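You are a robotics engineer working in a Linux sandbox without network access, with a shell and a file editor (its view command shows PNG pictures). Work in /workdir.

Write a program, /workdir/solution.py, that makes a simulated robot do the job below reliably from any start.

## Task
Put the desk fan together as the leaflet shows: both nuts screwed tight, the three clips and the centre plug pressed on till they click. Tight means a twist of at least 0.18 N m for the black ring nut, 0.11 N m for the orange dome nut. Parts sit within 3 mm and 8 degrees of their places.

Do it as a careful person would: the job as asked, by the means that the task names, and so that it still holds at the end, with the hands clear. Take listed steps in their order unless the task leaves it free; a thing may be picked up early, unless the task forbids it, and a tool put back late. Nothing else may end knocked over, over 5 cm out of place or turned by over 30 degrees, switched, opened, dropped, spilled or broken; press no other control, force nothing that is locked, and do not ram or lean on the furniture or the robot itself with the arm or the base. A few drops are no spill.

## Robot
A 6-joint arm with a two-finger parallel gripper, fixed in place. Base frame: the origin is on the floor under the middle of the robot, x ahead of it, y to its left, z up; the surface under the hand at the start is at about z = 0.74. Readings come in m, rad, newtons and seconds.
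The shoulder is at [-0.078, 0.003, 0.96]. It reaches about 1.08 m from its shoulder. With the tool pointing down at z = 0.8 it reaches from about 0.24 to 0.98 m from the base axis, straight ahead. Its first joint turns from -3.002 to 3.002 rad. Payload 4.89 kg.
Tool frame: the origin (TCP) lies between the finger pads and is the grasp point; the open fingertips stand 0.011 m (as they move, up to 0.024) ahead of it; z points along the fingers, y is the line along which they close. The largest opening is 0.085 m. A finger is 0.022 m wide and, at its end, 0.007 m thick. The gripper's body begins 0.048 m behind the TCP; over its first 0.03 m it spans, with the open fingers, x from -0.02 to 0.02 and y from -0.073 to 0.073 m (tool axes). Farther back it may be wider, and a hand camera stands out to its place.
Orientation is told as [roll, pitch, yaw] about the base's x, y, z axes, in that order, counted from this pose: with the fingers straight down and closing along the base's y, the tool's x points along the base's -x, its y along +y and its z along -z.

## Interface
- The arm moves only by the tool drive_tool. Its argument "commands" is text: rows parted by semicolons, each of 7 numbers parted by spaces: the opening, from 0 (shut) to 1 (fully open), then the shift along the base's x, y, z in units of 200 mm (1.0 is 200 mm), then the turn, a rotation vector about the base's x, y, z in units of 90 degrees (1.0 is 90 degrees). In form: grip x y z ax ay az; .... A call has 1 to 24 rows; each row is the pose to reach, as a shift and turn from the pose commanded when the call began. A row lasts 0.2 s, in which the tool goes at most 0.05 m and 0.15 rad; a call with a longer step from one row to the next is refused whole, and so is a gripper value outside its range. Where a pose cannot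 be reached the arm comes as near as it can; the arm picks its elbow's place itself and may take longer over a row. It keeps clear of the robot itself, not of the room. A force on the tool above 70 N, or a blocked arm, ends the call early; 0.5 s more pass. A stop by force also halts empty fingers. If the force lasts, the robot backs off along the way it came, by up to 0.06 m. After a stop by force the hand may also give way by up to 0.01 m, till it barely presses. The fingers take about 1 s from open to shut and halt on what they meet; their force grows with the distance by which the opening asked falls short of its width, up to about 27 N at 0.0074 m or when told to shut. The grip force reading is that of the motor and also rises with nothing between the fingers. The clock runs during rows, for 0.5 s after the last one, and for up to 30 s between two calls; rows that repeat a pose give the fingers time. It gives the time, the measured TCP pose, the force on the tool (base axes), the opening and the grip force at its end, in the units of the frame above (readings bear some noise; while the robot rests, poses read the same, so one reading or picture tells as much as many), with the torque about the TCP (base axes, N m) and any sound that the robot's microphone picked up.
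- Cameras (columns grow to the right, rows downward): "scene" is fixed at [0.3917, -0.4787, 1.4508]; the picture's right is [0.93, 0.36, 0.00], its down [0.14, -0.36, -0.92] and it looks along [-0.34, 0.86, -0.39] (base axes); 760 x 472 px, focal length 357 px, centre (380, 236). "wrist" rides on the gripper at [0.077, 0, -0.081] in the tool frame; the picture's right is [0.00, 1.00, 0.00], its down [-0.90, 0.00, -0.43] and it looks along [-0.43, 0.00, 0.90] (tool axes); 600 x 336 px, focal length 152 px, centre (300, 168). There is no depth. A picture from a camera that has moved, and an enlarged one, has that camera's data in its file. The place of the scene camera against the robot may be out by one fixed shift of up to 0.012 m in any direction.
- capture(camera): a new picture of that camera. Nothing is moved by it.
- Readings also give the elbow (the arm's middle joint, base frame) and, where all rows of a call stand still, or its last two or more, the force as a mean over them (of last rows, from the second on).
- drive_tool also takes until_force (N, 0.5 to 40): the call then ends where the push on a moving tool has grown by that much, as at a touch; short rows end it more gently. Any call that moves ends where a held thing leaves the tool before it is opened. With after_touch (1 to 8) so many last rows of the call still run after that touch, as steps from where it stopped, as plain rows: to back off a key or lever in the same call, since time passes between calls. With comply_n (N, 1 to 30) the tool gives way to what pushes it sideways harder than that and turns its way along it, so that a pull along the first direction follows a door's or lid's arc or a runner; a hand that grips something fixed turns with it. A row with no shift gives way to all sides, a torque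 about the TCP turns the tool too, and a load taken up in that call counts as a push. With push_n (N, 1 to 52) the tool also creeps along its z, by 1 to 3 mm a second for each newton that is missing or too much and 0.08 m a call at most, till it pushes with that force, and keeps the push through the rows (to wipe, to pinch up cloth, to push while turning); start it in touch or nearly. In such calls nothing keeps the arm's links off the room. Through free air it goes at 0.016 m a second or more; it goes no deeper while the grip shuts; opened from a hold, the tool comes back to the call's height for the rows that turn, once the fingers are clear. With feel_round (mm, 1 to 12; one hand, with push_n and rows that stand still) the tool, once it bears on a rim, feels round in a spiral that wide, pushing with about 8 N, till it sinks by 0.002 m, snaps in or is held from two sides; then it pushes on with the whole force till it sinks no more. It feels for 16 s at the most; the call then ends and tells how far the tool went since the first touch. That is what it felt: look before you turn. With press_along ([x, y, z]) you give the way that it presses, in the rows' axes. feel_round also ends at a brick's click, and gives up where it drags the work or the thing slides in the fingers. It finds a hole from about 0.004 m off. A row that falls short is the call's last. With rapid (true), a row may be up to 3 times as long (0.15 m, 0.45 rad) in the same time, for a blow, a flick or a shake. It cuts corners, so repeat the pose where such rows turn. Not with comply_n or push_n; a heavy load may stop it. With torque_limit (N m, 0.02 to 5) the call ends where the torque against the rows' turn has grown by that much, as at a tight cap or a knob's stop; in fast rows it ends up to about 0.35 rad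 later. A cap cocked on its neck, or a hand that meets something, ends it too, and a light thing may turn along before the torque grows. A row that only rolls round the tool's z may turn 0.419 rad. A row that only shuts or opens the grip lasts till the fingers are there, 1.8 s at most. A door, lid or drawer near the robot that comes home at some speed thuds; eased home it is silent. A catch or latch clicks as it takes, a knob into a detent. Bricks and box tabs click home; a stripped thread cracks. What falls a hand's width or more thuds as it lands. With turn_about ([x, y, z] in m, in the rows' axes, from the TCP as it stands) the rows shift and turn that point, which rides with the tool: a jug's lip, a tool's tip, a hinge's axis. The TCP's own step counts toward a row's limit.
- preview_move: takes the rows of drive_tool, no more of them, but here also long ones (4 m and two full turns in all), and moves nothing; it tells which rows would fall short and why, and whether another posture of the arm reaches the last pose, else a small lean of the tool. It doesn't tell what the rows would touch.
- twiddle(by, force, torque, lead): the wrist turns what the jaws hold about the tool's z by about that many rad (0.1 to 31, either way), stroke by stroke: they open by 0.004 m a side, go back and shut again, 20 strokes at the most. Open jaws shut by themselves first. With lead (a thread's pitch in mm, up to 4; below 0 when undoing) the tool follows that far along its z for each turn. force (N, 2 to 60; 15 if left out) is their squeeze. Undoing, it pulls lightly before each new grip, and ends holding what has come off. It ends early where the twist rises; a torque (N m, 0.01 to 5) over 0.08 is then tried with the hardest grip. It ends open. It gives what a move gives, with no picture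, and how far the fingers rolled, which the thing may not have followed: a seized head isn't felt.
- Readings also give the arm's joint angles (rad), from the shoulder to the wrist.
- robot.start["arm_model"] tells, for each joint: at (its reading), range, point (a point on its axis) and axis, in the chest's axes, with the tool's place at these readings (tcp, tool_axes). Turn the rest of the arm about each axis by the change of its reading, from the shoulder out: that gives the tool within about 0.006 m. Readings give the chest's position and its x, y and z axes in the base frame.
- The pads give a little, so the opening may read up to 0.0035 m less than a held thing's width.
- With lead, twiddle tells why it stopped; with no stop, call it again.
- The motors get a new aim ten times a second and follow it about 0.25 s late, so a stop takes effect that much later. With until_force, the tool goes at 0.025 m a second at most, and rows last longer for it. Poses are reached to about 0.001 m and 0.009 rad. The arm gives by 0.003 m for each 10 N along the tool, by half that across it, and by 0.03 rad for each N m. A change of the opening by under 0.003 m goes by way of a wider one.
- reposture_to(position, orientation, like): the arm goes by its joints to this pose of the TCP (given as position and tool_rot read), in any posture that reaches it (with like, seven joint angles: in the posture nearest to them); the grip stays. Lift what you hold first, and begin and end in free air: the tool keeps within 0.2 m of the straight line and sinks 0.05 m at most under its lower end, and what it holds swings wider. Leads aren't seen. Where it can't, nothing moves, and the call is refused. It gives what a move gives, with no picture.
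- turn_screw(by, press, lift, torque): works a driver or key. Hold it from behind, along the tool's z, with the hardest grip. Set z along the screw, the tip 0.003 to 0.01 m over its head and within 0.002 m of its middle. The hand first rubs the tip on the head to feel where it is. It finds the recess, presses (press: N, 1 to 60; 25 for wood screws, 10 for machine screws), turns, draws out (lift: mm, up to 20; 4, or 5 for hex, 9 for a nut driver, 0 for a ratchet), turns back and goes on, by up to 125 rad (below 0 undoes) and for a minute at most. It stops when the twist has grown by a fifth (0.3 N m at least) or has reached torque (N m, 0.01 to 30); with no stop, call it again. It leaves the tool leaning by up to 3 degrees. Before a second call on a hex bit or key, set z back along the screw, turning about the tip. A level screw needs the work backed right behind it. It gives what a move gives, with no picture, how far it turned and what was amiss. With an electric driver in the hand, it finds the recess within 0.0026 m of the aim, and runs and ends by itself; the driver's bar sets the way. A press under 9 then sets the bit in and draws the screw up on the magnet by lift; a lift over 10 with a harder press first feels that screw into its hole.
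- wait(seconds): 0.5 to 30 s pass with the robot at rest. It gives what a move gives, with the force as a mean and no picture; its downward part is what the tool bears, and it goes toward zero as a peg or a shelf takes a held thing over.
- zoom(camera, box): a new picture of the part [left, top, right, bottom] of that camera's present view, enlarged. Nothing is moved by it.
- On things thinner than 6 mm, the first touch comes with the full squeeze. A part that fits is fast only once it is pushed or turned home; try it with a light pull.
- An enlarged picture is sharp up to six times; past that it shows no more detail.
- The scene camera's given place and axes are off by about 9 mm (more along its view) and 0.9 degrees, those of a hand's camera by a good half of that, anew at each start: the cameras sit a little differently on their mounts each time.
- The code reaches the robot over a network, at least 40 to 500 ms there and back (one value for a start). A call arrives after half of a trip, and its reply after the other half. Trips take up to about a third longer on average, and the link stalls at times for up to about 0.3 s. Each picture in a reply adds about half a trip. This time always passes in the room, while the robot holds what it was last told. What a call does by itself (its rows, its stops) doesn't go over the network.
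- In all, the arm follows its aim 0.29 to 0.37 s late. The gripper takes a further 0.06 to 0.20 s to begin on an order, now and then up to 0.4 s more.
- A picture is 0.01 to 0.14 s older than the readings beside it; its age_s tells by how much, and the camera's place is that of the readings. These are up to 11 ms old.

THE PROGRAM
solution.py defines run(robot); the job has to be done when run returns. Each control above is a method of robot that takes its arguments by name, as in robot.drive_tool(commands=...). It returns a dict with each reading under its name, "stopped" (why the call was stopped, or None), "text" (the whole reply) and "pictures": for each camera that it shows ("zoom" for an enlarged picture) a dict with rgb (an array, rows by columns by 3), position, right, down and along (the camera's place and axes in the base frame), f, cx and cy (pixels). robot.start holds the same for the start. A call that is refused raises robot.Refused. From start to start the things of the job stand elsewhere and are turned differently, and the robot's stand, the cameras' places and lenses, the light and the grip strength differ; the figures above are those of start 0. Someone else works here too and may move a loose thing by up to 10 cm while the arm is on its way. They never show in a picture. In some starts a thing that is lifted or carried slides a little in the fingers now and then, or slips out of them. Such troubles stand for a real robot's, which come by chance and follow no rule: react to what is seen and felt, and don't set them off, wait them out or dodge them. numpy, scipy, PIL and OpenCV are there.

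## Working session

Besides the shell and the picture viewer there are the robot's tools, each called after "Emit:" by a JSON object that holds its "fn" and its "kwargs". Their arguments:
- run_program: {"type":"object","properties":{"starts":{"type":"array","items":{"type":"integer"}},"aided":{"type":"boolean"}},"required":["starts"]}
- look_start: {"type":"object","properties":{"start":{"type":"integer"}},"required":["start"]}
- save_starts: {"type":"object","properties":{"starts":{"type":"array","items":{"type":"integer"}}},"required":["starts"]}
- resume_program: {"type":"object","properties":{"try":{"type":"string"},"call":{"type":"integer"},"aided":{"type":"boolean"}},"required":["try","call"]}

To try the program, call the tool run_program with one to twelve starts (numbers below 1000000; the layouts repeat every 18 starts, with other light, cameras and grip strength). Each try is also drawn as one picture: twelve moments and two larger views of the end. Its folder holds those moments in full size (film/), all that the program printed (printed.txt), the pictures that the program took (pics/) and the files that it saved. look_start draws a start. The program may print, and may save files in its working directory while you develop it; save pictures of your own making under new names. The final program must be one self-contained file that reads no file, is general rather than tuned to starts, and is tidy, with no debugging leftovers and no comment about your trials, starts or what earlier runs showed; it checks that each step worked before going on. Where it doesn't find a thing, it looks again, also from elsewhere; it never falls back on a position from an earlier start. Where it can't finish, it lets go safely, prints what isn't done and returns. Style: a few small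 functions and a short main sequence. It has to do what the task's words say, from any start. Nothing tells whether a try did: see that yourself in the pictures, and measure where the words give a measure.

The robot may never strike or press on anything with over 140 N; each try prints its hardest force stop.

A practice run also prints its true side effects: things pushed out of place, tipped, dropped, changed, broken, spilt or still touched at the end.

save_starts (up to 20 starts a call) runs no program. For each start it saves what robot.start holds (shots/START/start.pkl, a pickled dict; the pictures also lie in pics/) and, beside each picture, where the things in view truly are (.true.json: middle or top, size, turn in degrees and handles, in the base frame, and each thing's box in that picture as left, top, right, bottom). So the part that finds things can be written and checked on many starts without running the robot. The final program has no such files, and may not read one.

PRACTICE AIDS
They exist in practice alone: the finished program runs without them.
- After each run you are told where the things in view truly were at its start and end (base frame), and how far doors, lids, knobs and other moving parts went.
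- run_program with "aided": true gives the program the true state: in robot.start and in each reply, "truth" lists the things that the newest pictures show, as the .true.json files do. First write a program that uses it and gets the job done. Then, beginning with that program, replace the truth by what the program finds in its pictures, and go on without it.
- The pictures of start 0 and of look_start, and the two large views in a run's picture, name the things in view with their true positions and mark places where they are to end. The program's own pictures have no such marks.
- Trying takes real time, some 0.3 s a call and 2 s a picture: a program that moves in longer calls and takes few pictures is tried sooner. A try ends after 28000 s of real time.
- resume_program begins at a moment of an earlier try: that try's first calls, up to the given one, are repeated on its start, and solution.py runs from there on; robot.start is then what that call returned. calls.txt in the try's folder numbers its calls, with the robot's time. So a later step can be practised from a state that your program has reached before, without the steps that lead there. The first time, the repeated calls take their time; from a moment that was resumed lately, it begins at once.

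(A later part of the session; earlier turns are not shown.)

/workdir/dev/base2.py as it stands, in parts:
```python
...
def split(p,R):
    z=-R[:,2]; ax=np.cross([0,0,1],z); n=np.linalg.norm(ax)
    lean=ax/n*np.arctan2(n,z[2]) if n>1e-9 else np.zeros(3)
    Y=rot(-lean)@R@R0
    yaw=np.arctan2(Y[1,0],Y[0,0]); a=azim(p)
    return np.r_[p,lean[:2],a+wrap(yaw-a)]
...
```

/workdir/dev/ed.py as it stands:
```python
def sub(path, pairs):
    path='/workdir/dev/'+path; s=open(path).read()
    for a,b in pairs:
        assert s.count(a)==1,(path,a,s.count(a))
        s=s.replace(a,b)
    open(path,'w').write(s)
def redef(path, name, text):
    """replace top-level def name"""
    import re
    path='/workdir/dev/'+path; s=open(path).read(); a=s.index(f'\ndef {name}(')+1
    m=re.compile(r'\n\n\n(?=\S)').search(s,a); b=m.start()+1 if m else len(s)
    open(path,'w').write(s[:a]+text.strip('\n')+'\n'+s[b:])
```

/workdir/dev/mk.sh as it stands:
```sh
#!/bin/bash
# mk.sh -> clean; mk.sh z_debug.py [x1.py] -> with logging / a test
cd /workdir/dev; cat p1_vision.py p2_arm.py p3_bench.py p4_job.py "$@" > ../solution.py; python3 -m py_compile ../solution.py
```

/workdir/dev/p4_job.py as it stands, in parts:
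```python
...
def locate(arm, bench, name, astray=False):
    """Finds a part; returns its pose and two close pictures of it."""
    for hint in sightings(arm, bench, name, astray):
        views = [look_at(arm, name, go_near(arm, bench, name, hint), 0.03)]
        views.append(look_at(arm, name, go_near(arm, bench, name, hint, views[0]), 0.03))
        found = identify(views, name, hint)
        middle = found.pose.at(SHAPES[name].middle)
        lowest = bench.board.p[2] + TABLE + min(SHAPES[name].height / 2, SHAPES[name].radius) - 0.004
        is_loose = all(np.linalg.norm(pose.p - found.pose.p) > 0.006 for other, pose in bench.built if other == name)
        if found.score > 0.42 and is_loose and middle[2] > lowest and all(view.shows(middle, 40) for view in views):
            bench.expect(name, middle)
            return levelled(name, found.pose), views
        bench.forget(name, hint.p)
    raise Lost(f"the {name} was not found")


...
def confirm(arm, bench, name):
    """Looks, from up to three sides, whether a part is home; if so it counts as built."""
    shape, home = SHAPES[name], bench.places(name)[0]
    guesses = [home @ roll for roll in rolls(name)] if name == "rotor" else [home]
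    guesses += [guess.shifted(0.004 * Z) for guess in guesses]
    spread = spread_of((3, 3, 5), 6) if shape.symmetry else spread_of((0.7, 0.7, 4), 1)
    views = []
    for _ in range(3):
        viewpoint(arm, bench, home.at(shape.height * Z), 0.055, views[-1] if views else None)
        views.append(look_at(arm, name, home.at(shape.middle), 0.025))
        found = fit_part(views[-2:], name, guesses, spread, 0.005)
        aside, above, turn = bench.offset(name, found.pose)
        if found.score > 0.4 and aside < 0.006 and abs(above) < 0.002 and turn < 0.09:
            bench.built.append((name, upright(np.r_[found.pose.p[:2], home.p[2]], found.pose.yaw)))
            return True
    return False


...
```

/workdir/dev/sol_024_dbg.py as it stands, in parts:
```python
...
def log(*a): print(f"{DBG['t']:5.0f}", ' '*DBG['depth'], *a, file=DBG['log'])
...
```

Emit:
{"fn": "run_program", "kwargs": {"starts": [99,126,127,128,131,133,135,136,139,140,141,142]}}

```text
start 99: the program ran to its end; ended at 854 s after 432 calls; force stops 0; side effects: none; picture: runs/026_start99/film.png
truly, at the start (base frame, m): back guard middle [0.238, 0.612, 0.779], turned 20.0 degrees; blue rotor middle [0.023, 0.426, 0.765], turned 12.0 degrees; front guard middle [0.689, 0.599, 0.774], turned 102.0 degrees; black ring nut middle [0.245, 0.44, 0.759], turned 43.0 degrees; orange dome nut middle [0.531, 0.705, 0.76], turned -166.0 degrees; teal stud clip middle [0.861, 0.583, 0.76], turned 168.0 degrees; teal stud clip middle [0.465, 0.443, 0.76], turned 106.0 degrees; teal stud clip middle [0.53, 0.517, 0.76], turned 152.0 degrees; teal centre plug middle [0.623, 0.416, 0.763], turned 142.0 degrees
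truly, at the end (base frame, m): back guard middle [0.448, 0.525, 0.841], turned -1.0 degrees; blue rotor middle [0.451, 0.537, 0.851], turned -29.0 degrees; front guard middle [0.455, 0.539, 0.876], turned 119.0 degrees; black ring nut middle [0.448, 0.534, 0.824], turned 35.0 degrees; teal stud clip middle [0.366, 0.584, 0.866], turned 165.0 degrees; teal stud clip middle [0.447, 0.438, 0.866], turned 172.0 degrees; teal stud clip middle [0.533, 0.581, 0.866], turned -26.0 degrees; teal centre plug middle [0.448, 0.534, 0.899], turned 150.0 degrees; fan body middle [0.449, 0.584, 0.812], turned -1.0 degrees; fan kit board middle [0.45, 0.57, 0.772], turned 0.0 degrees; fan leaflet middle [0.45, 0.847, 0.873], turned 0.0 degrees
The fan is put together.

start 126: the program ran to its end; ended at 824 s after 431 calls; force stops 0; side effects: none; picture: runs/026_start126/film.png
truly, at the start (base frame, m): back guard middle [0.038, 0.662, 0.779], turned 20.0 degrees; blue rotor middle [-0.176, 0.542, 0.765], turned -165.0 degrees; front guard middle [0.475, 0.646, 0.774], turned 91.0 degrees; black ring nut middle [0.167, 0.483, 0.759], turned -120.0 degrees; orange dome nut middle [0.497, 0.417, 0.748], turned 96.0 degrees; teal stud clip middle [0.637, 0.654, 0.76], turned -120.0 degrees; teal stud clip middle [0.355, 0.644, 0.76], turned 105.0 degrees; teal stud clip middle [0.632, 0.492, 0.76], turned -63.0 degrees; teal centre plug middle [0.52, 0.493, 0.763], turned -108.0 degrees; fan body middle [0.25, 0.635, 0.812], turned 0.0 degrees; fan kit board middle [0.25, 0.62, 0.772], turned 0.0 degrees
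truly, at the end (base frame, m): back guard middle [0.249, 0.575, 0.841], turned -1.0 degrees; blue rotor middle [0.246, 0.582, 0.851], turned 147.0 degrees; front guard middle [0.256, 0.589, 0.876], turned 119.0 degrees; black ring nut middle [0.249, 0.585, 0.824], turned -119.0 degrees; teal stud clip middle [0.333, 0.63, 0.866], turned 43.0 degrees; teal stud clip middle [0.247, 0.488, 0.866], turned 146.0 degrees; teal stud clip middle [0.166, 0.634, 0.866], turned -128.0 degrees; teal centre plug middle [0.248, 0.584, 0.899], turned -87.0 degrees; fan body middle [0.25, 0.635, 0.812], turned -1.0 degrees; fan kit board middle [0.25, 0.62, 0.772], turned 0.0 degrees; fan leaflet middle [0.25, 0.897, 0.873], turned 0.0 degrees
The fan is put together.

start 127: the program ran to its end; ended at 769 s after 388 calls; force stops 0; side effects: none; picture: runs/026_start127/film.png
truly, at the start (base frame, m): back guard middle [0.47, 0.638, 0.779], turned -40.0 degrees; blue rotor middle [0.23, 0.53, 0.76], turned -156.0 degrees; front guard middle [0.76, 0.317, 0.774], turned -60.0 degrees; black ring nut middle [0.322, 0.427, 0.747], turned 171.0 degrees; orange dome nut middle [0.687, 0.112, 0.76], turned 165.0 degrees; teal stud clip middle [0.548, 0.302, 0.76], turned 143.0 degrees; teal centre plug middle [0.566, 0.18, 0.751], turned 143.0 degrees
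truly, at the end (base frame, m): back guard middle [0.549, 0.407, 0.841], turned -46.0 degrees; blue rotor middle [0.554, 0.41, 0.851], turned 179.0 degrees; front guard middle [0.55, 0.407, 0.876], turned -46.0 degrees; black ring nut middle [0.556, 0.413, 0.824], turned 161.0 degrees; teal stud clip middle [0.487, 0.346, 0.866], turned 116.0 degrees; teal stud clip middle [0.532, 0.507, 0.866], turned 146.0 degrees; teal stud clip middle [0.649, 0.387, 0.866], turned -32.0 degrees; teal centre plug middle [0.556, 0.413, 0.899], turned 157.0 degrees; fan body middle [0.591, 0.448, 0.812], turned -45.0 degrees; fan kit board middle [0.58, 0.438, 0.772], turned -45.0 degrees; fan leaflet middle [0.775, 0.634, 0.873], turned -45.0 degrees
The fan is put together.

start 128: the program ran to its end; ended at 865 s after 428 calls; force stops 0; side effects: none; picture: runs/026_start128/film.png
truly, at the start (base frame, m): back guard middle [0.188, 0.612, 0.779], turned 20.0 degrees; blue rotor middle [0.119, 0.378, 0.757], turned 159.0 degrees; front guard middle [0.567, 0.622, 0.774], turned -90.0 degrees; black ring nut middle [0.254, 0.368, 0.747], turned -22.0 degrees; orange dome nut middle [0.832, 0.482, 0.76], turned -91.0 degrees; teal stud clip middle [0.422, 0.427, 0.76], turned 61.0 degrees; teal stud clip middle [0.618, 0.369, 0.748], turned 46.0 degrees; teal stud clip middle [0.791, 0.422, 0.76], turned 147.0 degrees; teal centre plug middle [0.808, 0.59, 0.763], turned 78.0 degrees
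truly, at the end (base frame, m): back guard middle [0.401, 0.524, 0.841], turned 0.0 degrees; blue rotor middle [0.398, 0.531, 0.851], turned 145.0 degrees; front guard middle [0.393, 0.538, 0.876], turned -120.0 degrees; black ring nut middle [0.401, 0.533, 0.824], turned -20.0 degrees; teal stud clip middle [0.317, 0.581, 0.866], turned 1.0 degrees; teal stud clip middle [0.484, 0.582, 0.866], turned -131.0 degrees; teal stud clip middle [0.401, 0.437, 0.866], turned -138.0 degrees; teal centre plug middle [0.401, 0.534, 0.899], turned 89.0 degrees; fan body middle [0.4, 0.583, 0.812], turned 1.0 degrees; fan kit board middle [0.4, 0.57, 0.772], turned 0.0 degrees; fan leaflet middle [0.4, 0.847, 0.873], turned 0.0 degrees
The fan is put together.

start 131: the program ran to its end; ended at 745 s after 419 calls; force stops 0; side effects: none; picture: runs/026_start131/film.png
truly, at the start (base frame, m): back guard middle [0.544, 0.53, 0.779], turned -62.0 degrees; blue rotor middle [0.296, 0.449, 0.757], turned 143.0 degrees; front guard middle [0.814, 0.252, 0.774], turned 57.0 degrees; black ring nut middle [0.398, 0.66, 0.759], turned -60.0 degrees; orange dome nut middle [0.83, -0.011, 0.76], turned 178.0 degrees; teal centre plug middle [0.638, 0.123, 0.751], turned 107.0 degrees
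truly, at the end (base frame, m): back guard middle [0.619, 0.334, 0.841], turned -44.0 degrees; blue rotor middle [0.622, 0.341, 0.851], turned 103.0 degrees; front guard middle [0.634, 0.338, 0.876], turned 76.0 degrees; black ring nut middle [0.626, 0.341, 0.824], turned -114.0 degrees; teal stud clip middle [0.559, 0.271, 0.866], turned -60.0 degrees; teal stud clip middle [0.719, 0.317, 0.866], turned 60.0 degrees; teal stud clip middle [0.599, 0.433, 0.866], turned -76.0 degrees; teal centre plug middle [0.626, 0.34, 0.899], turned 95.0 degrees; fan body middle [0.661, 0.377, 0.812], turned -44.0 degrees; fan kit board middle [0.651, 0.368, 0.772], turned -45.0 degrees; fan leaflet middle [0.843, 0.57, 0.873], turned -44.0 degrees
The fan is put together.

start 133: the program ran to its end; ended at 772 s after 412 calls; force stops 0; side effects: none; picture: runs/026_start133/film.png
truly, at the start (base frame, m): back guard middle [0.138, 0.612, 0.779], turned 20.0 degrees; blue rotor middle [-0.083, 0.541, 0.765], turned 162.0 degrees; front guard middle [0.563, 0.612, 0.774], turned -15.0 degrees; black ring nut middle [0.183, 0.366, 0.747], turned 45.0 degrees; orange dome nut middle [0.408, 0.44, 0.76], turned 131.0 degrees; teal stud clip middle [0.749, 0.624, 0.76], turned -19.0 degrees; teal stud clip middle [0.526, 0.392, 0.748], turned 130.0 degrees; teal stud clip middle [0.78, 0.447, 0.76], turned 166.0 degrees; teal centre plug middle [0.449, 0.374, 0.751], turned 116.0 degrees; fan body middle [0.35, 0.585, 0.812], turned 0.0 degrees; fan kit board middle [0.35, 0.57, 0.772], turned 0.0 degrees
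truly, at the end (base frame, m): back guard middle [0.349, 0.528, 0.841], turned -1.0 degrees; blue rotor middle [0.345, 0.536, 0.851], turned 115.0 degrees; front guard middle [0.349, 0.529, 0.876], turned -1.0 degrees; black ring nut middle [0.349, 0.536, 0.824], turned 42.0 degrees; teal stud clip middle [0.266, 0.586, 0.866], turned -80.0 degrees; teal stud clip middle [0.348, 0.44, 0.866], turned 153.0 degrees; teal stud clip middle [0.433, 0.584, 0.866], turned -7.0 degrees; teal centre plug middle [0.349, 0.537, 0.899], turned 136.0 degrees; fan body middle [0.349, 0.586, 0.812], turned 0.0 degrees; fan kit board middle [0.35, 0.57, 0.772], turned 0.0 degrees; fan leaflet middle [0.35, 0.847, 0.873], turned 0.0 degrees
The fan is put together.

start 135: the program ran to its end; ended at 976 s after 457 calls; force stops 0; side effects: none; picture: runs/026_start135/film.png
truly, at the start (base frame, m): back guard middle [0.238, 0.612, 0.779], turned 20.0 degrees; blue rotor middle [0.023, 0.426, 0.765], turned 12.0 degrees; front guard middle [0.689, 0.599, 0.774], turned 102.0 degrees; black ring nut middle [0.245, 0.44, 0.759], turned 43.0 degrees; orange dome nut middle [0.531, 0.705, 0.76], turned -166.0 degrees; teal stud clip middle [0.861, 0.583, 0.76], turned 168.0 degrees; teal stud clip middle [0.465, 0.443, 0.76], turned 106.0 degrees; teal stud clip middle [0.53, 0.517, 0.76], turned 152.0 degrees; teal centre plug middle [0.623, 0.416, 0.763], turned 142.0 degrees
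truly, at the end (base frame, m): back guard middle [0.448, 0.525, 0.841], turned -2.0 degrees; blue rotor middle [0.451, 0.537, 0.851], turned -29.0 degrees; front guard middle [0.455, 0.539, 0.876], turned 118.0 degrees; black ring nut middle [0.448, 0.534, 0.824], turned 33.0 degrees; teal stud clip middle [0.366, 0.585, 0.866], turned 164.0 degrees; teal stud clip middle [0.445, 0.438, 0.866], turned 164.0 degrees; teal stud clip middle [0.533, 0.579, 0.866], turned -27.0 degrees; teal centre plug middle [0.448, 0.535, 0.899], turned 150.0 degrees; fan body middle [0.45, 0.584, 0.812], turned -2.0 degrees; fan kit board middle [0.45, 0.57, 0.772], turned 0.0 degrees; fan leaflet middle [0.45, 0.847, 0.873], turned 0.0 degrees
The fan is put together.

start 136: the program ran to its end; ended at 921 s after 463 calls; force stops 0; side effects: none; picture: runs/026_start136/film.png
truly, at the start (base frame, m): back guard middle [0.188, 0.662, 0.779], turned 20.0 degrees; blue rotor middle [0.046, 0.544, 0.765], turned 0.0 degrees; front guard middle [0.577, 0.665, 0.774], turned 80.0 degrees; black ring nut middle [0.504, 0.427, 0.747], turned 117.0 degrees; orange dome nut middle [0.346, 0.473, 0.76], turned -58.0 degrees; teal centre plug middle [0.799, 0.635, 0.763], turned -92.0 degrees
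truly, at the end (base frame, m): back guard middle [0.4, 0.574, 0.841], turned 1.0 degrees; blue rotor middle [0.403, 0.586, 0.851], turned -38.0 degrees; front guard middle [0.407, 0.587, 0.876], turned 121.0 degrees; black ring nut middle [0.4, 0.583, 0.824], turned 100.0 degrees; teal stud clip middle [0.483, 0.632, 0.866], turned 151.0 degrees; teal stud clip middle [0.402, 0.486, 0.866], turned -71.0 degrees; teal stud clip middle [0.316, 0.63, 0.866], turned 125.0 degrees; teal centre plug middle [0.4, 0.582, 0.899], turned -86.0 degrees; fan body middle [0.399, 0.633, 0.812], turned 1.0 degrees; fan kit board middle [0.4, 0.62, 0.772], turned 0.0 degrees; fan leaflet middle [0.4, 0.897, 0.873], turned 0.0 degrees
The fan is put together.

start 139: the program ran to its end; ended at 843 s after 388 calls; force stops 0; side effects: none; picture: runs/026_start139/film.png
truly, at the start (base frame, m): back guard middle [0.138, 0.612, 0.779], turned 20.0 degrees; blue rotor middle [0.183, 0.374, 0.757], turned 98.0 degrees; front guard middle [0.563, 0.612, 0.774], turned -15.0 degrees; black ring nut middle [-0.026, 0.394, 0.754], turned 92.0 degrees; orange dome nut middle [0.292, 0.39, 0.748], turned -29.0 degrees; teal stud clip middle [0.783, 0.443, 0.76], turned -33.0 degrees; teal stud clip middle [0.524, 0.366, 0.748], turned -115.0 degrees; teal centre plug middle [0.724, 0.573, 0.763], turned -26.0 degrees; fan body middle [0.35, 0.585, 0.812], turned 0.0 degrees; fan kit board middle [0.35, 0.57, 0.772], turned 0.0 degrees; fan leaflet middle [0.35, 0.847, 0.873], turned 0.0 degrees
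truly, at the end (base frame, m): back guard middle [0.349, 0.527, 0.841], turned -2.0 degrees; blue rotor middle [0.345, 0.537, 0.851], turned 92.0 degrees; front guard middle [0.348, 0.528, 0.876], turned -2.0 degrees; black ring nut middle [0.349, 0.536, 0.824], turned 44.0 degrees; teal stud clip middle [0.268, 0.588, 0.866], turned -86.0 degrees; teal stud clip middle [0.435, 0.581, 0.866], turned -99.0 degrees; teal stud clip middle [0.346, 0.44, 0.866], turned -60.0 degrees; teal centre plug middle [0.349, 0.536, 0.899], turned -92.0 degrees; fan body middle [0.351, 0.586, 0.812], turned -2.0 degrees; fan kit board middle [0.35, 0.57, 0.772], turned 0.0 degrees; fan leaflet middle [0.35, 0.847, 0.873], turned 0.0 degrees
The fan is put together.

start 140: the program ran to its end; ended at 726 s after 377 calls; force stops 0; side effects: none; picture: runs/026_start140/film.png
truly, at the start (base frame, m): back guard middle [0.657, 0.013, 0.779], turned 6.0 degrees; blue rotor middle [0.535, 0.243, 0.765], turned 45.0 degrees; front guard middle [0.662, -0.413, 0.774], turned -105.0 degrees; black ring nut middle [0.486, -0.318, 0.759], turned 145.0 degrees; orange dome nut middle [0.433, -0.46, 0.748], turned 149.0 degrees; teal centre plug middle [0.499, -0.59, 0.763], turned 16.0 degrees
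truly, at the end (base frame, m): back guard middle [0.591, -0.206, 0.841], turned 28.0 degrees; blue rotor middle [0.587, -0.194, 0.851], turned 0.0 degrees; front guard middle [0.579, -0.198, 0.876], turned -92.0 degrees; black ring nut middle [0.586, -0.199, 0.824], turned 102.0 degrees; teal stud clip middle [0.632, -0.283, 0.866], turned -21.0 degrees; teal stud clip middle [0.638, -0.116, 0.866], turned 127.0 degrees; teal stud clip middle [0.49, -0.195, 0.866], turned -30.0 degrees; teal centre plug middle [0.587, -0.199, 0.899], turned 38.0 degrees; fan body middle [0.636, -0.2, 0.812], turned -92.0 degrees; fan kit board middle [0.62, -0.2, 0.772], turned -90.0 degrees; fan leaflet middle [0.897, -0.207, 0.873], turned -90.0 degrees
The fan is put together.

start 141: the program ran to its end; ended at 1448 s after 597 calls; force stops 0; side effects: none; picture: runs/026_start141/film.png
truly, at the start (base frame, m): back guard middle [0.83, -0.318, 0.779], turned -115.0 degrees; blue rotor middle [0.92, -0.075, 0.763], turned 32.0 degrees; front guard middle [0.555, -0.584, 0.774], turned -141.0 degrees; black ring nut middle [0.501, -0.372, 0.759], turned -117.0 degrees; orange dome nut middle [0.263, -0.559, 0.748], turned -153.0 degrees; teal stud clip middle [0.38, -0.463, 0.747], turned -132.0 degrees; teal stud clip middle [0.393, -0.735, 0.76], turned -139.0 degrees; teal centre plug middle [0.341, -0.78, 0.751], turned 48.0 degrees
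truly, at the end (base frame, m): back guard middle [0.617, -0.408, 0.841], turned -134.0 degrees; blue rotor middle [0.628, -0.412, 0.851], turned -63.0 degrees; front guard middle [0.617, -0.408, 0.876], turned -134.0 degrees; black ring nut middle [0.624, -0.413, 0.824], turned -95.0 degrees; teal stud clip middle [0.601, -0.508, 0.866], turned -114.0 degrees; teal stud clip middle [0.553, -0.347, 0.866], turned 116.0 degrees; teal stud clip middle [0.716, -0.386, 0.866], turned 20.0 degrees; teal centre plug middle [0.623, -0.414, 0.899], turned 133.0 degrees; fan body middle [0.66, -0.448, 0.812], turned -133.0 degrees; fan kit board middle [0.65, -0.438, 0.772], turned -135.0 degrees; fan leaflet middle [0.846, -0.634, 0.873], turned -135.0 degrees
The fan is put together.

start 142: the program ran to its end; ended at 871 s after 387 calls; force stops 0; side effects: none; picture: runs/026_start142/film.png
truly, at the start (base frame, m): back guard middle [0.138, 0.662, 0.779], turned 20.0 degrees; blue rotor middle [-0.082, 0.592, 0.765], turned 21.0 degrees; front guard middle [0.563, 0.662, 0.774], turned -15.0 degrees; black ring nut middle [0.214, 0.496, 0.759], turned 66.0 degrees; orange dome nut middle [0.765, 0.508, 0.76], turned -148.0 degrees; teal centre plug middle [0.66, 0.427, 0.751], turned 106.0 degrees; fan body middle [0.35, 0.635, 0.812], turned 0.0 degrees; fan kit board middle [0.35, 0.62, 0.772], turned 0.0 degrees
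truly, at the end (base frame, m): back guard middle [0.351, 0.575, 0.841], turned -1.0 degrees; blue rotor middle [0.353, 0.587, 0.851], turned -20.0 degrees; front guard middle [0.352, 0.576, 0.876], turned -1.0 degrees; black ring nut middle [0.351, 0.584, 0.824], turned 46.0 degrees; teal stud clip middle [0.269, 0.634, 0.866], turned 131.0 degrees; teal stud clip middle [0.35, 0.488, 0.866], turned -138.0 degrees; teal stud clip middle [0.436, 0.631, 0.866], turned 69.0 degrees; teal centre plug middle [0.352, 0.584, 0.9], turned 65.0 degrees; fan body middle [0.351, 0.634, 0.812], turned -1.0 degrees; fan kit board middle [0.35, 0.62, 0.772], turned 0.0 degrees; fan leaflet middle [0.35, 0.897, 0.873], turned 0.0 degrees
The fan is put together.
```

```bash
cd /workdir; python3 dev/an.py 026 2>&1 | sed 's/ tilt\[[^]]*\] yaw[-0-9.]*//g' | cut -c1-1200; tail -22 runs/026_start142/log.txt | cut -c1-200
```

```text
026_start126 L0 t824 picks 12: 80 set_down; 124 set_down; 412 !stopped in row 12: the held thing left the to; 412 dome nut p[496.4 416.8 739. ] LOST w0.0; 412 dome nut p[496.4 416.8 739. ] insert False; 412 dome nut p[496.4 416.8 739. ] put_on False; 808 plug p[519.7 493. 751.7] slid [0 0 3 0] => The fan is put together.
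026_start127 L1 t769 picks 11: 70 clip p[548.2 302. 751.9] pick False; 101 set_down; 693 clip p[862.3 176.1 752.4] slid [ 1  0 -2  0] => The fan is put together.
026_start128 L2 t865 picks 11: 82 set_down; 112 back guard p[185.5 619.8 751.7] pick False; 112 back guard p[185.5 619.8 751.7] put_on False; 112 survey => The fan is put together.
026_start131 L5 t745 picks 10: 77 set_down => The fan is put together.
026_start133 L7 t772 picks 10: 78 set_down; 757 press plug p[348.1 537.2 888. ] => The fan is put together.
026_start135 L9 t976 picks 13: 83 set_down; 122 set_down; 153 back guard p[235. 619.8 751.2] pick False; 153 back guard p[235. 619.8 751.2] put_on False; 153 survey; 852 set_down; 862 clip p[860.9 583.1 751.5] put_on False => The fan is put together.
026_start136 L10 t921 picks 14: 80 set_down; 118 set_down; 160 set_down; 399 !stopped in row 11: the held thing left the to; 399 rotor p[ 45.1 539.6 752.1] LOST w0.0003; 399 rotor p[ 45.1 539.6 752.1] insert False; 399 rotor p[ 45.1 539.6 752.1] put_on False; 399 survey; 522 dome nut p[310. 399.6 739.5] pick False; 522 dome nut p[310. 399.6 739.5] put_on False => The fan is put together.
026_start139 L13 t842 picks 9: 826 press plug p[349.4 536.1 888.1] => The fan is put together.
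026_start140 L14 t726 picks 10: 618 clip p[ 619.2 -666.7 740.6] LOST w0.0106; 618 clip p[ 619.2 -666.7 740.6] insert False; 618 set_down; 628 clip p[ 619.2 -666.7 740.6] put_on False => The fan is put together.
026_start141 L15 t1448 picks 19: 92 set_down; 141 !stopped in row 8: the held thing left the too; 141 back guard p[ 837.5 -321.7 751.6] LOST w0.0001; 141 back guard p[ 837.5 -321.7 751.6] insert False; 141 back guard p[ 837.5 -321.7 751.6] put_on False; 141 survey; 218 back guard p[ 560.9 -589.7 790.5] LOST w0.0001; 221 back guard p[ 560.9 -589.7 790.5] pick False; 221 back guard p[ 560.9 -589.7 790.5] put_on False; 266 back guard p[ 835.6 -324.8 751.7] pick False; 266 back guard p[ 835.6 -324.8 751.7] put_on False; 266 survey; 915 set_down; 930 clip p[ 385.5 -468.6 747.2] put_on False; 1025 !stopped in row 10: the held thing left the to; 1025 clip p[ 392.8 -735.4 751.8] LO => The fan is put together.
026_start142 L16 t871 picks 10: 617 clip p[418.8 425. 739.8] pick False; 617 clip p[418.8 425. 739.8] put_on False => The fan is put together.
026_start99 L9 t854 picks 12: 80 set_down; 119 set_down; 740 set_down; 750 clip p[860.9 582.4 752.1] put_on False => The fan is put together.
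  837      fit plug [113] 0.82 p[658.9 432.5 742.3] tilt[33.2  2.7] yaw-1.5  0.2s
  837      fit plug [113] 0.82 p[659.  433.3 742. ] tilt[33.3  2.2] yaw-1.8  0.0s
  837     < check_grip True w 0.0384 [-1.  -0.1 32.5] skew 0.2
  842    < pick True
  842    > insert
  847     > check_grip
  847      fit plug [114] 0.79 p[353.4 582.1 910.3] tilt[0.1 0.2] yaw-40.9  0.2s
  847      fit plug [114] 0.83 p[353.7 582.4 909.7] tilt[0.3 0.2] yaw-41.0  0.0s
  847     < check_grip True w 0.0384 [-1.   0.1 32.5] skew 0.4
  857     ! p[351.7 583.9 926.1] lean[-1. -0.] yaw54 w 0.0384 stopped in row 10: the force on the tool changed by as much as was asked; the commanded pose now lies on the row's line, as far al
  857     > check_grip
  857      fit plug [115] 0.87 p[352.6 584.2 894.4] tilt[0. 0.] yaw-40.8  0.2s
  857      fit plug [115] 0.85 p[353.  584.7 893.7] tilt[0. 0.] yaw-41.0  0.0s
  857     < check_grip True w 0.0384 [-1.   0.1 32.5] skew 0.5
  862     ! p[351.8 583.8 920.7] lean[ 0. -0.] yaw54 w 0.0384 heard: snap
  862    < insert True
  862    > let_go
  866   < put_on True
  866   > confirm plug
  868    fit plug [116] 0.88 p[352.4 584.5 889. ] tilt[0.9 0.5] yaw88.9  0.1s
  868   < confirm True
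  871  mount [ 3.8 -2.6  0.4  0.4 -2.4  4. ]
```

```bash
cd /workdir; awk '$1>=130 && $1<=330' runs/026_start141/log.txt | cut -c1-200 | head -70; awk '$1>=1020 && $1<=1330' runs/026_start141/log.txt | grep -v "fit \|spots" | cut -c1-160 | head -70
```

```text
  134     > check_grip
  134      fit back guard [24] 0.87 p[ 837.2 -322.7  751.7] tilt[-0.1  0.3] yaw34.9  0.7s
  134     < check_grip True w 0.0029 [ 0.2 82.7 51.2] skew 0.0
  139    < pick True
  139    > insert
  141     ! p[ 719.8 -404.5  907.9] lean[-0.  0.] yaw-46 w 0.0001 stopped in row 8: the held thing left the tool; the commanded pose is now the measured one
  141     > check_grip
  141     < check_grip False w 0.0001 [ 0.2 82.7 51.2] skew 0.0
  141    < insert False
  141   < put_on False
  141   > put_on back guard True
  141    > locate back guard True
  141     > seen_by_hub back guard
  141     > survey ((0, 0.25, 0), (0.12, 0.14, -90), (-0.14, 0.1, 0), (-0.14, -0.1, 0), (0.12, -0.14, 90), (0, -0.25, 0))
  144      spots 25 back :2.2(835 -323) ring :2.8(430 -346) rotor:1.7(923 -81) dome :3.0(261 -559),0.6(688 -484) front:1.2(538 -584) clip:2.3(379 -464),2.3(382 -429),1.8(393 -736) plug:2.2(341 -779)
  149      spots 26 back :2.9(834 -326) ring :2.8(430 -346) rotor:1.7(923 -81) dome :3.0(261 -559),0.6(688 -484) front:1.2(538 -584) clip:2.3(379 -464),2.3(382 -429),1.8(393 -736) plug:2.2(341 -779)
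  154      spots 27 back :2.0(830 -324) ring :2.4(433 -346) rotor:1.7(923 -81) dome :3.0(261 -559),0.6(688 -484) front:1.2(538 -584) clip:2.2(380 -464),2.1(380 -431),1.8(393 -736) plug:2.2(341 -779)
  158      spots 28 back :2.0(830 -324) ring :1.6(427 -347) rotor:1.7(923 -81) dome :2.8(262 -557),0.6(688 -484) front:1.1(545 -570) clip:2.3(380 -462),2.2(380 -430),1.8(393 -736) plug:2.2(341 -779)
  164      spots 29 back :2.0(830 -324) ring :3.0(431 -349) rotor:1.7(923 -81) dome :2.8(262 -557),0.7(658 -481) front:1.6(551 -599) clip:2.2(381 -431),2.0(381 -464),1.8(393 -736) plug:2.2(341 -779)
  169      spots 30 back :2.0(830 -324) ring :2.6(429 -350) rotor:1.7(923 -81) dome :3.1(262 -557),0.6(659 -485) front:1.3(542 -582) clip:2.3(379 -462),2.2(382 -430),1.9(392 -735) plug:2.1(339 -777)
  169     < survey ()
  169     fit back guard [28, 27, 30] 0.13 p[ 430.9 -340.3  762.7] tilt[39.  51.4] yaw3.8 [22.2 21.8 13.1] 4.8s
  169     fit back guard [29, 26, 30] 0.27 p[ 795.8 -608.2  816.5] tilt[50.5 39.1] yaw8.7 [38.3 30.4 27.3] 4.4s
  169     fit back guard [29, 30, 28] 0.63 p[ 560.4 -591.6  794.2] tilt[-176.8   27.3] yaw-146.8 [73.  70.4 62.7] 4.9s
  196     fit back guard [31, 32] 0.49 p[ 560.9 -589.7  790.6] tilt[ 121.1 -132.2] yaw135.7 [49.  50.4] 0.8s
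  196     fit back guard [31, 32] 0.50 p[ 560.9 -589.7  790.5] tilt[ 126.4 -127. ] yaw140.5 [49.5 50.2] 0.3s
  196     fit back guard [31, 32] 0.48 p[ 560.8 -589.8  790.5] tilt[ 123.4 -130.1] yaw137.8 [48.2 49.1] 1.0s
  196     fit back guard [31, 32] 0.08 p[ 561.9 -590.   794.2] tilt[ 0. -0.] yaw13.2 [17.2  8.4] 0.5s
  196     fit back guard [31, 32] 0.50 p[ 560.9 -589.7  790.5] tilt[ 121.3 -132. ] yaw135.9 [49.8 50.9] 0.1s
  196    < locate (p[ 560.9 -589.7  790.5] tilt[ 121.3 -132. ] yaw135.9, ())
  196    > pick back guard p[ 560.9 -589.7  790.5] tilt[ 121.3 -132. ] yaw135.9
  196     > plan_grasp back guard p[ 560.9 -589.7  790.5] tilt[ 121.3 -132. ] yaw135.9
  196     < plan_grasp p[ 623.3 -646.7  801.5] lean[ 24. -17.] yaw54 0.01 skew 150
  210     fit back guard [31, 32, 33] 0.41 p[ 560.7 -590.   790.5] tilt[154.  -92.6] yaw168.6 [48.9 49.6 40.7] 0.1s
  218     > check_grip
  218     < check_grip False w 0.0001 [-2.5 83.3 14.6] skew 150.2
  221    < pick False
  221   < put_on False
  221   > put_on back guard False
  221    > locate back guard False
  224     spots 34 back :9.0(560 -589) ring :2.6(429 -350) rotor:1.7(923 -81) dome :3.0(262 -560),0.8(677 -458) front: clip:2.1(382 -430),1.9(392 -735),1.8(377 -460) plug:2.1(339 -777)
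  234     fit back guard [35, 36] 0.45 p[ 560.1 -590.7  722.1] tilt[-0.4 -0. ] yaw2.1 [45.4 47.6] 0.8s
  234     fit back guard [35, 36] 0.47 p[ 559.9 -590.7  722.1] tilt[-0.3  0.2] yaw7.7 [51.  46.6] 0.3s
  234     fit back guard [35, 36] 0.46 p[ 560.  -590.7  722.1] tilt[-0.3 -0.1] yaw103.4 [45.8 48.5] 1.0s
  234     fit back guard [35, 36] 0.18 p[ 562.8 -591.2  751.9] tilt[-0. -0.] yaw12.4 [21.3 18.5] 0.5s
  234     fit back guard [35, 36] 0.45 p[ 560.  -590.6  722.1] tilt[-0.3  0. ] yaw103.4 [44.7 49.2] 0.1s
  234     spots 37 back :2.3(307 -495) ring :2.6(429 -350) rotor:1.7(923 -81) dome :3.0(262 -560),0.8(662 -485) front:2.1(555 -580) clip:2.1(392 -735),2.1(382 -430),2.0(382 -465) plug:2.1(339 -777)
  241     spots 38 back :2.0(830 -324) ring :3.0(428 -349) rotor:1.7(923 -81) dome :2.9(263 -556),0.8(662 -485) front:2.1(555 -580) clip:2.3(380 -464),2.3(383 -431),2.1(392 -735) plug:2.1(339 -777)
  248     spots 39 back :2.7(834 -327) ring :3.0(428 -349) rotor:1.7(923 -81) dome :2.9(263 -556),0.8(662 -485) front:2.1(555 -580) clip:2.3(380 -464),2.3(383 -431),2.1(392 -735) plug:2.1(339 -777)
  257     fit back guard [40, 41] 0.90 p[ 835.6 -324.8  751.7] tilt[-0.2 -0.1] yaw34.8 [91.2 89.5] 0.9s
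  257     fit back guard [40, 41] 0.90 p[ 835.6 -324.8  751.7] tilt[-0.2 -0.1] yaw34.9 [90.6 90. ] 0.4s
  257     fit back guard [40, 41] 0.90 p[ 835.6 -324.8  751.7] tilt[-0.2 -0. ] yaw154.8 [91. 90.] 1.0s
  257     fit back guard [40, 41] 0.90 p[ 835.6 -324.8  751.9] tilt[-0.1  0. ] yaw34.8 [89.7 90.5] 0.5s
  257     fit back guard [40, 41] 0.92 p[ 835.6 -324.8  751.7] tilt[-0.2 -0. ] yaw154.9 [91.9 91.5] 0.1s
  257    < locate (p[ 835.6 -324.8  751.7] tilt[-0.2 -0. ] yaw154.9, ())
  257    > pick back guard p[ 835.6 -324.8  751.7] tilt[-0.2 -0. ] yaw154.9
  257     > plan_grasp back guard p[ 835.6 -324.8  751.7] tilt[-0.2 -0. ] yaw154.9
  257     < plan_grasp p[ 781.5 -388.8  802.7] lean[-0. -0.] yaw-40 0.015 skew -0
  266     fit back guard [40, 41, 42] 0.15 p[ 835.6 -324.8  751.7] tilt[-0.2 -0.1] yaw154.9 [91.3 90.9 15.3] 0.1s
  266    < pick False
  266   < put_on False
  266   > put_on back guard True
  266    > locate back guard True
  266     > seen_by_hub back guard
  266     > survey ((0, 0.25, 0), (0.12, 0.14, -90), (-0.14, 0.1, 0), (-0.14, -0.1, 0), (0.12, -0.14, 90), (0, -0.25, 0))
  270      spots 43 back :2.3(781 -312) ring :2.8(431 -347) rotor:1.7(921 -82) dome :2.9(263 -556),0.8(662 -485) front:2.1(555 -580) clip:2.3(380 -464),2.3(383 -431),2.1(392 -735) plug:2.1(339 -777)
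  275      spots 44 back :2.2(781 -314) ring :2.8(431 -347) rotor:1.7(921 -82) dome :2.9(263 -556),0.8(662 -485) front:2.1(555 -580) clip:2.3(380 -464),2.3(383 -431),2.1(392 -735) plug:2.1(339 -777)
  281      spots 45 back :2.1(779 -313) ring :2.4(432 -346) rotor:1.7(921 -82) dome :2.9(263 -556),0.8(662 -485) front:2.1(555 -580) clip:2.2(379 -463),2.1(392 -735),2.1(379 -431) plug:2.1(339 -777)
  284      spots 46 back :2.1(779 -313) ring :1.5(428 -346) rotor:1.7(921 -82) dome :2.8(263 -556),0.8(662 -485) front:2.1(555 -580) clip:2.3(380 -463),2.2(380 -431),2.1(392 -735) plug:2.1(339 -777)
  290      spots 47 back :2.1(779 -313) ring :3.0(431 -350) rotor:1.7(921 -82) dome :2.8(263 -556),0.8(661 -478) front:1.5(551 -600) clip:2.2(381 -430),2.1(392 -735),2.0(381 -465) plug:2.1(339 -777)
 1022    < pick True
 1022    > insert
 1025     ! p[ 510.5 -605.4  850. ] lean[-0.  0.] yaw-112 w 0.0001 stopped in row 10: the held thing left the tool; the commanded pose is now the measured one
 1025     > check_grip
 1025     < check_grip False w 0.0001 [-2.7  0.2 28.4] skew -0.2
 1025    < insert False
 1025   < put_on False
 1025   > line_up clip
 1029   > put_on clip False
 1029    > locate clip False
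 1045    < locate (p[ 446.5 -680.7  758.3] tilt[ -2.2 -88.2] yaw-3.4, ())
 1045    > pick clip p[ 446.5 -680.7  758.3] tilt[ -2.2 -88.2] yaw-3.4
 1045     > plan_grasp clip p[ 446.5 -680.7  758.3] tilt[ -2.2 -88.2] yaw-3.4
 1045     < plan_grasp p[ 431.1 -680.3  780. ] lean[ -0. -10.] yaw-1 0.0263 skew 78
 1064     > check_grip
 1064     < check_grip True w 0.0142 [-11.9   0.4  24.6] skew 78.3
 1069    < pick True
 1069    > set_down
 1081     ! p[ 328.7 -606.5  775.5] lean[ 15. -60.] yaw-166 w 0.0142 stopped in row 10: the force on the tool changed by as much as was asked; the commanded pos
 1081     > let_go 0.026
 1084    < set_down True
 1084   < put_on False
 1084   > line_up clip
 1088   > put_on clip False
 1088    > locate clip False
 1101    < locate (p[ 343.1 -602.9  752.3] tilt[-0.  0.] yaw-7.2, ())
 1101    > pick clip p[ 343.1 -602.9  752.3] tilt[-0.  0.] yaw-7.2
 1101     > plan_grasp clip p[ 343.1 -602.9  752.3] tilt[-0.  0.] yaw-7.2
 1101     < plan_grasp p[ 342.6 -599.9  780.6] lean[-0.  0.] yaw-80 0.0263 skew 0
 1115     > check_grip
 1115     < check_grip True w 0.0141 [-3.1  0.2 29.2] skew 0.2
 1119    < pick True
 1119    > insert
 1124     ! p[ 716.7 -385.4  939.9] lean[1. 0.] yaw-166 w 0.0 heard: thud / stopped in row 22: the held thing left the tool; the commanded pose is now the measu
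 1124     > check_grip
 1124     < check_grip False w 0.0 [-3.1  0.2 29.2] skew 0.2
 1124    < insert False
 1124   < put_on False
 1124   > put_on clip True
 1124    > locate clip True
 1124     > seen_by_colour clip
 1160     > survey ((-0.03, 0.29, 0), (-0.06, 0, 0), (0.15, -0.08, 90), (-0.03, -0.29, 0))
 1180     < survey ()
 1226    < locate (p[ 629.1 -533.   767.7] tilt[134.2 -85.9] yaw-80.3, ())
 1226    > pick clip p[ 629.1 -533.   767.7] tilt[134.2 -85.9] yaw-80.3
 1226     > plan_grasp clip p[ 629.1 -533.   767.7] tilt[134.2 -85.9] yaw-80.3
 1226     < plan_grasp p[ 623.4 -541.9  779.1] lean[ 33. -21.] yaw57 0.0263 skew 120
 1245     > check_grip
 1245     < check_grip True w 0.0144 [-1.4  0.2 15.6] skew 119.9
 1250    < pick True
 1250    > set_down
 1261     ! p[ 540.6 -610.2  773.2] lean[ 31. -54.] yaw-150 w 0.0144 stopped in row 7: the force on the tool changed by as much as was asked; the commanded pose
 1261     > let_go 0.026
 1265    < set_down True
 1265   < put_on False
 1265   > line_up clip
 1269   > put_on clip False
 1269    > locate clip False
 1285    < locate (p[ 554.8 -603.5  758.8] tilt[-33.7  81.9] yaw19.6, ())
 1285    > pick clip p[ 554.8 -603.5  758.8] tilt[-33.7  81.9] yaw19.6
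 1285     > plan_grasp clip p[ 554.8 -603.5  758.8] tilt[-33.7  81.9] yaw19.6
 1285     < plan_grasp p[ 569.2 -597.6  780.4] lean[-4. 10.] yaw-158 0.0263 skew 78
 1302     > check_grip
 1302     < check_grip True w 0.0141 [-11.2   0.2  23.9] skew 78.0
 1307    < pick True
 1307    > set_down
 1314     ! p[ 542.1 -610.7  775.5] lean[ 31. -54.] yaw-150 w 0.0141 stopped in row 10: the force on the tool changed by as much as was asked; the commanded pos
 1314     > let_go 0.026
 1318    < set_down True
 1318   < put_on False
```

```bash
cd /workdir; for p in "back guard" "front guard" "rotor"; do echo "== $p"; for d in runs/01[5-9]* runs/02*; do [ -f $d/log.txt ] && grep -B1 "< locate" $d/log.txt | grep "fit $p" | sed "s|^|$(basename $d) |"; done | sed 's/  */ /g' | awk '{for(i=1;i<=NF;i++) if($i ~ /^0\.[0-9][0-9]$/){print $i, $0; break}}' | sort -n | cut -c1-150 | head -14; done
```

```text
== back guard
0.44 021_start3 173 fit back guard [39, 40] 0.44 p[808.6 209. 790.8] tilt[ 145.7 -105.3] yaw-122.3 [43.6 49.3] 0.2s
0.47 021_start0 194 fit back guard [37, 38] 0.47 p[465.9 646. 790.7] tilt[139.1 113.6] yaw-42.5 [46.7 48.6] 0.1s
0.50 026_start141 196 fit back guard [31, 32] 0.50 p[ 560.9 -589.7 790.5] tilt[ 121.3 -132. ] yaw135.9 [49.8 50.9] 0.1s
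0.82 018_start71 102 fit back guard [26, 27] 0.82 p[135.4 619.9 751.5] tilt[0.2 0.1] yaw49.8 [81.8 82.6] 1.7s
0.82 021_start7 206 fit back guard [46, 47] 0.82 p[224.5 572.8 751.8] tilt[ 0.1 -0.1] yaw37.3 [83.7 82. ] 0.2s
0.83 018_start69 213 fit back guard [45, 46] 0.83 p[ 836.6 -322.6 751.8] tilt[-0. 0.1] yaw34.7 [87.1 83.1] 1.6s
0.83 021_start7 89 fit back guard [22, 23] 0.83 p[135.5 620.2 751.5] tilt[ 0.1 -0.2] yaw50.0 [84.7 82.5] 0.1s
0.83 022_start11 114 fit back guard [22, 23] 0.83 p[ 85.6 620.3 751.5] tilt[ 0. -0.1] yaw50.0 [83.3 88.4] 0.2s
0.83 022_start3 235 fit back guard [42, 43] 0.83 p[533.2 170.9 749.6] tilt[ 7.6 -7.6] yaw101.9 [86.7 83.4] 0.3s
0.83 024_start86 65 fit back guard [17, 18] 0.83 p[656.6 22.9 751.6] tilt[ 0.1 -0.2] yaw36.5 [86.7 83.4] 0.3s
0.84 022_start12 110 fit back guard [22, 23] 0.84 p[235. 619.7 751.5] tilt[ 0.1 -0.1] yaw50.1 [88.8 83.6] 0.2s
0.84 022_start7 98 fit back guard [22, 23] 0.84 p[135.5 620.2 751.5] tilt[ 0.2 -0.1] yaw50.0 [87. 83.7] 0.2s
0.84 023_start75 61 fit back guard [17, 18] 0.84 p[533.9 484.2 751.9] tilt[-0.1 -0.1] yaw125.0 [83.6 86.1] 0.2s
0.84 023_start76 68 fit back guard [16, 17] 0.84 p[184.8 669.9 752. ] tilt[0. 0.2] yaw50.0 [89.8 84.5] 0.2s
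== front guard
0.46 018_start63 698 fit front guard [98, 99] 0.46 p[448. 535. 852.4] tilt[-0.1 -0.4] yaw27.6 [48.7 45.9] 1.4s
0.47 021_start11 741 fit front guard [117, 118] 0.47 p[564.1 555.3 797.4] tilt[-178.3 8.4] yaw-16.4 [47.4 52.4] 0.2s
0.51 021_start11 982 fit front guard [143, 144] 0.51 p[564. 557.3 795.9] tilt[178.3 24.1] yaw4.6 [50.6 56.1] 0.2s
0.52 021_start11 790 fit front guard [122, 123] 0.52 p[563.9 556.6 796. ] tilt[ 59.8 -169.5] yaw-151.8 [52. 55.7] 0.2s
0.52 021_start11 829 fit front guard [126, 127] 0.52 p[563.8 556.5 795.9] tilt[-119. -134.7] yaw86.6 [55.7 52.5] 0.1s
0.52 021_start11 943 fit front guard [139, 140] 0.52 p[563.9 557.1 795.9] tilt[ -74.3 -163.8] yaw119.7 [51.8 51.5] 0.1s
0.53 021_start11 706 fit front guard [113, 114] 0.53 p[563.8 555.5 796.3] tilt[ 31.9 -176.7] yaw-170.1 [52.6 53.4] 0.2s
0.53 021_start11 863 fit front guard [130, 131] 0.53 p[564. 556.9 795.9] tilt[-144.4 -107. ] yaw62.4 [53.4 59.8] 0.2s
0.56 021_start11 905 fit front guard [135, 136] 0.56 p[563.9 557.1 796. ] tilt[-111.6 -140.9] yaw92.3 [56.2 56.2] 0.1s
0.62 022_start7 598 fit front guard [85, 86] 0.62 p[470.5 543.5 811.2] tilt[ 0. 43.4] yaw100.4 [61.9 66.5] 0.2s
0.68 022_start12 504 fit front guard [71, 72] 0.68 p[705.1 636.3 751.7] tilt[-0.1 -0. ] yaw35.3 [68.3 73.5] 0.2s
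0.69 022_start11 540 fit front guard [80, 81] 0.69 p[494.3 597. 751.9] tilt[ 0.1 -0.2] yaw46.6 [68.6 78.5] 0.2s
0.70 018_start55 508 fit front guard [87, 88] 0.70 p[766.8 321.6 752.2] tilt[ 0. -0.1] yaw90.0 [79.3 69.5] 1.1s
0.70 018_start56 479 fit front guard [83, 84] 0.70 p[576.4 621.9 751.9] tilt[-0. -0.] yaw59.6 [73.9 69.7] 1.3s
== rotor
0.49 018_start62 352 fit rotor [55, 56] 0.49 p[130.7 524.4 778.5] tilt[-172.5 51.3] yaw-113.3 [48.8 55.9] 0.5s
0.50 018_start62 610 fit rotor [90, 91] 0.50 p[131.5 524.8 778.8] tilt[-112.7 140.2] yaw-110.3 [50.4 52.9] 0.5s
0.50 018_start62 773 fit rotor [111, 112] 0.50 p[131.6 524.8 778.6] tilt[-89.5 155.9] yaw-56.7 [54.3 50.3] 0.5s
0.51 018_start62 400 fit rotor [62, 63] 0.51 p[131. 524.3 778.6] tilt[ -6.9 -179.7] yaw95.3 [53.4 51.4] 0.5s
0.51 018_start62 449 fit rotor [69, 70] 0.51 p[131. 524.5 778.9] tilt[-133.3 120.5] yaw-164.4 [50.7 54.8] 0.7s
0.51 018_start62 667 fit rotor [97, 98] 0.51 p[131.7 524.7 778.4] tilt[-169.4 59.8] yaw-46.7 [52.5 50.7] 0.4s
0.51 018_start62 884 fit rotor [125, 126] 0.51 p[131.1 525. 778.7] tilt[-142. -110.4] yaw139.5 [51.1 54.1] 0.5s
0.52 018_start62 561 fit rotor [83, 84] 0.52 p[131.1 524.2 778.8] tilt[ 93.9 153.4] yaw108.7 [51.7 52.4] 0.4s
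0.52 018_start62 721 fit rotor [104, 105] 0.52 p[131.7 524.7 778.8] tilt[-52.3 172. ] yaw-153.7 [52.1 52.2] 0.4s
0.52 018_start62 827 fit rotor [118, 119] 0.52 p[131.1 525.7 778.4] tilt[-157.7 86.2] yaw6.3 [51.8 53.3] 0.5s
0.53 018_start62 509 fit rotor [76, 77] 0.53 p[131.1 523.9 778.7] tilt[-54. 171.5] yaw-153.1 [52.8 52.9] 0.5s
0.53 024_start99 2012 fit rotor [215, 216] 0.53 p[445.5 529.7 838.3] tilt[ 0.1 -0.6] yaw46.7 [53.2 59.5] 0.1s
0.59 024_start99 1844 fit rotor [195, 196] 0.59 p[446. 530.2 838.2] tilt[-0.2 -0.5] yaw47.4 [59. 71.] 0.1s
0.59 024_start99 1930 fit rotor [205, 206] 0.59 p[446. 530.1 838.4] tilt[ 0.1 -0.2] yaw47.4 [58.6 67.1] 0.2s
```

```bash
cd /workdir; python3 - <<'E'
import glob,re,collections,numpy as np
S=collections.defaultdict(list); F=collections.defaultdict(list)
for d in sorted(glob.glob('runs/02[3-6]*')):
    L=open(d+'/log.txt').read().split('\n'); inside=False
    for i,l in enumerate(L):
        if '> confirm' in l: inside=True; got=[]
        m=re.search(r'fit ([a-z ]+) \[[^]]*\] ([\d.]+)',l)
        if inside and m: got.append((m[1],float(m[2])))
        if '< confirm' in l:
            inside=False
            if 'True' in l: S[got[-1][0]].append(got[-1][1])
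            if len(got)>1 or 'False' in l: print(d,l.strip(),got)
for k in S: print(k,len(S[k]),np.sort(S[k])[:8],np.median(S[k]))
S=collections.defaultdict(list)
for d in sorted(glob.glob('runs/02[3-6]*')):
    L=open(d+'/log.txt').read().split('\n')
    for i,l in enumerate(L):
        if '> line_up' in l:
            m=next(m for x in L[i+1:] if (m:=re.search(r'fit ([a-z ]+) \[[^]]*\] ([\d.]+)',x))); S[m[1]].append(float(m[2]))
for k in S: print('line_up',k,len(S[k]),np.sort(S[k])[:8],np.median(S[k]))
E
```

```text
runs/023_start75 996   < confirm True [('clip', 0.83), ('clip', 0.71)]
runs/024_start99 1430   < confirm False [('dome nut', 0.69), ('dome nut', 0.68), ('dome nut', 0.61)]
runs/025_start123 510   < confirm True [('dome nut', 0.61), ('dome nut', 0.63)]
back guard 48 [0.71 0.73 0.73 0.73 0.74 0.74 0.74 0.74] 0.77
ring nut 48 [0.51 0.52 0.53 0.54 0.54 0.55 0.55 0.55] 0.595
rotor 48 [0.6  0.62 0.63 0.64 0.64 0.65 0.66 0.67] 0.71
dome nut 47 [0.59 0.62 0.63 0.63 0.64 0.64 0.66 0.67] 0.73
front guard 47 [0.59 0.62 0.64 0.66 0.66 0.66 0.66 0.67] 0.73
clip 141 [0.66 0.66 0.67 0.67 0.68 0.68 0.68 0.69] 0.79
plug 47 [0.84 0.86 0.86 0.86 0.86 0.86 0.86 0.86] 0.9
line_up back guard 98 [0.57 0.57 0.58 0.59 0.59 0.59 0.59 0.59] 0.71
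line_up ring nut 51 [0.5  0.54 0.54 0.54 0.54 0.55 0.55 0.55] 0.61
line_up rotor 55 [0.63 0.63 0.66 0.66 0.66 0.67 0.67 0.67] 0.72
line_up front guard 211 [0.61 0.61 0.61 0.61 0.62 0.62 0.63 0.63] 0.69
```

```bash
cd /workdir/dev; python3 - <<'E'
exec(open('ed.py').read())
sub('p4_job.py',[
('''    """Finds a part; returns its pose and two close pictures of it."""
''','''    """Finds a part; returns its pose and two close pictures of it."""
    least = 0.6 if name == "back guard" else 0.42  # The front guard looks much like the back guard overturned.
'''),
('''        if found.score > 0.42 and is_loose''','''        if found.score > least and is_loose'''),
('''        if found.score > 0.4 and aside < 0.006''','''        if found.score > 0.45 and aside < 0.006'''),
])
E
awk 'length>120' p*.py; ./mk.sh z_debug.py
```

```text
(no output)
```

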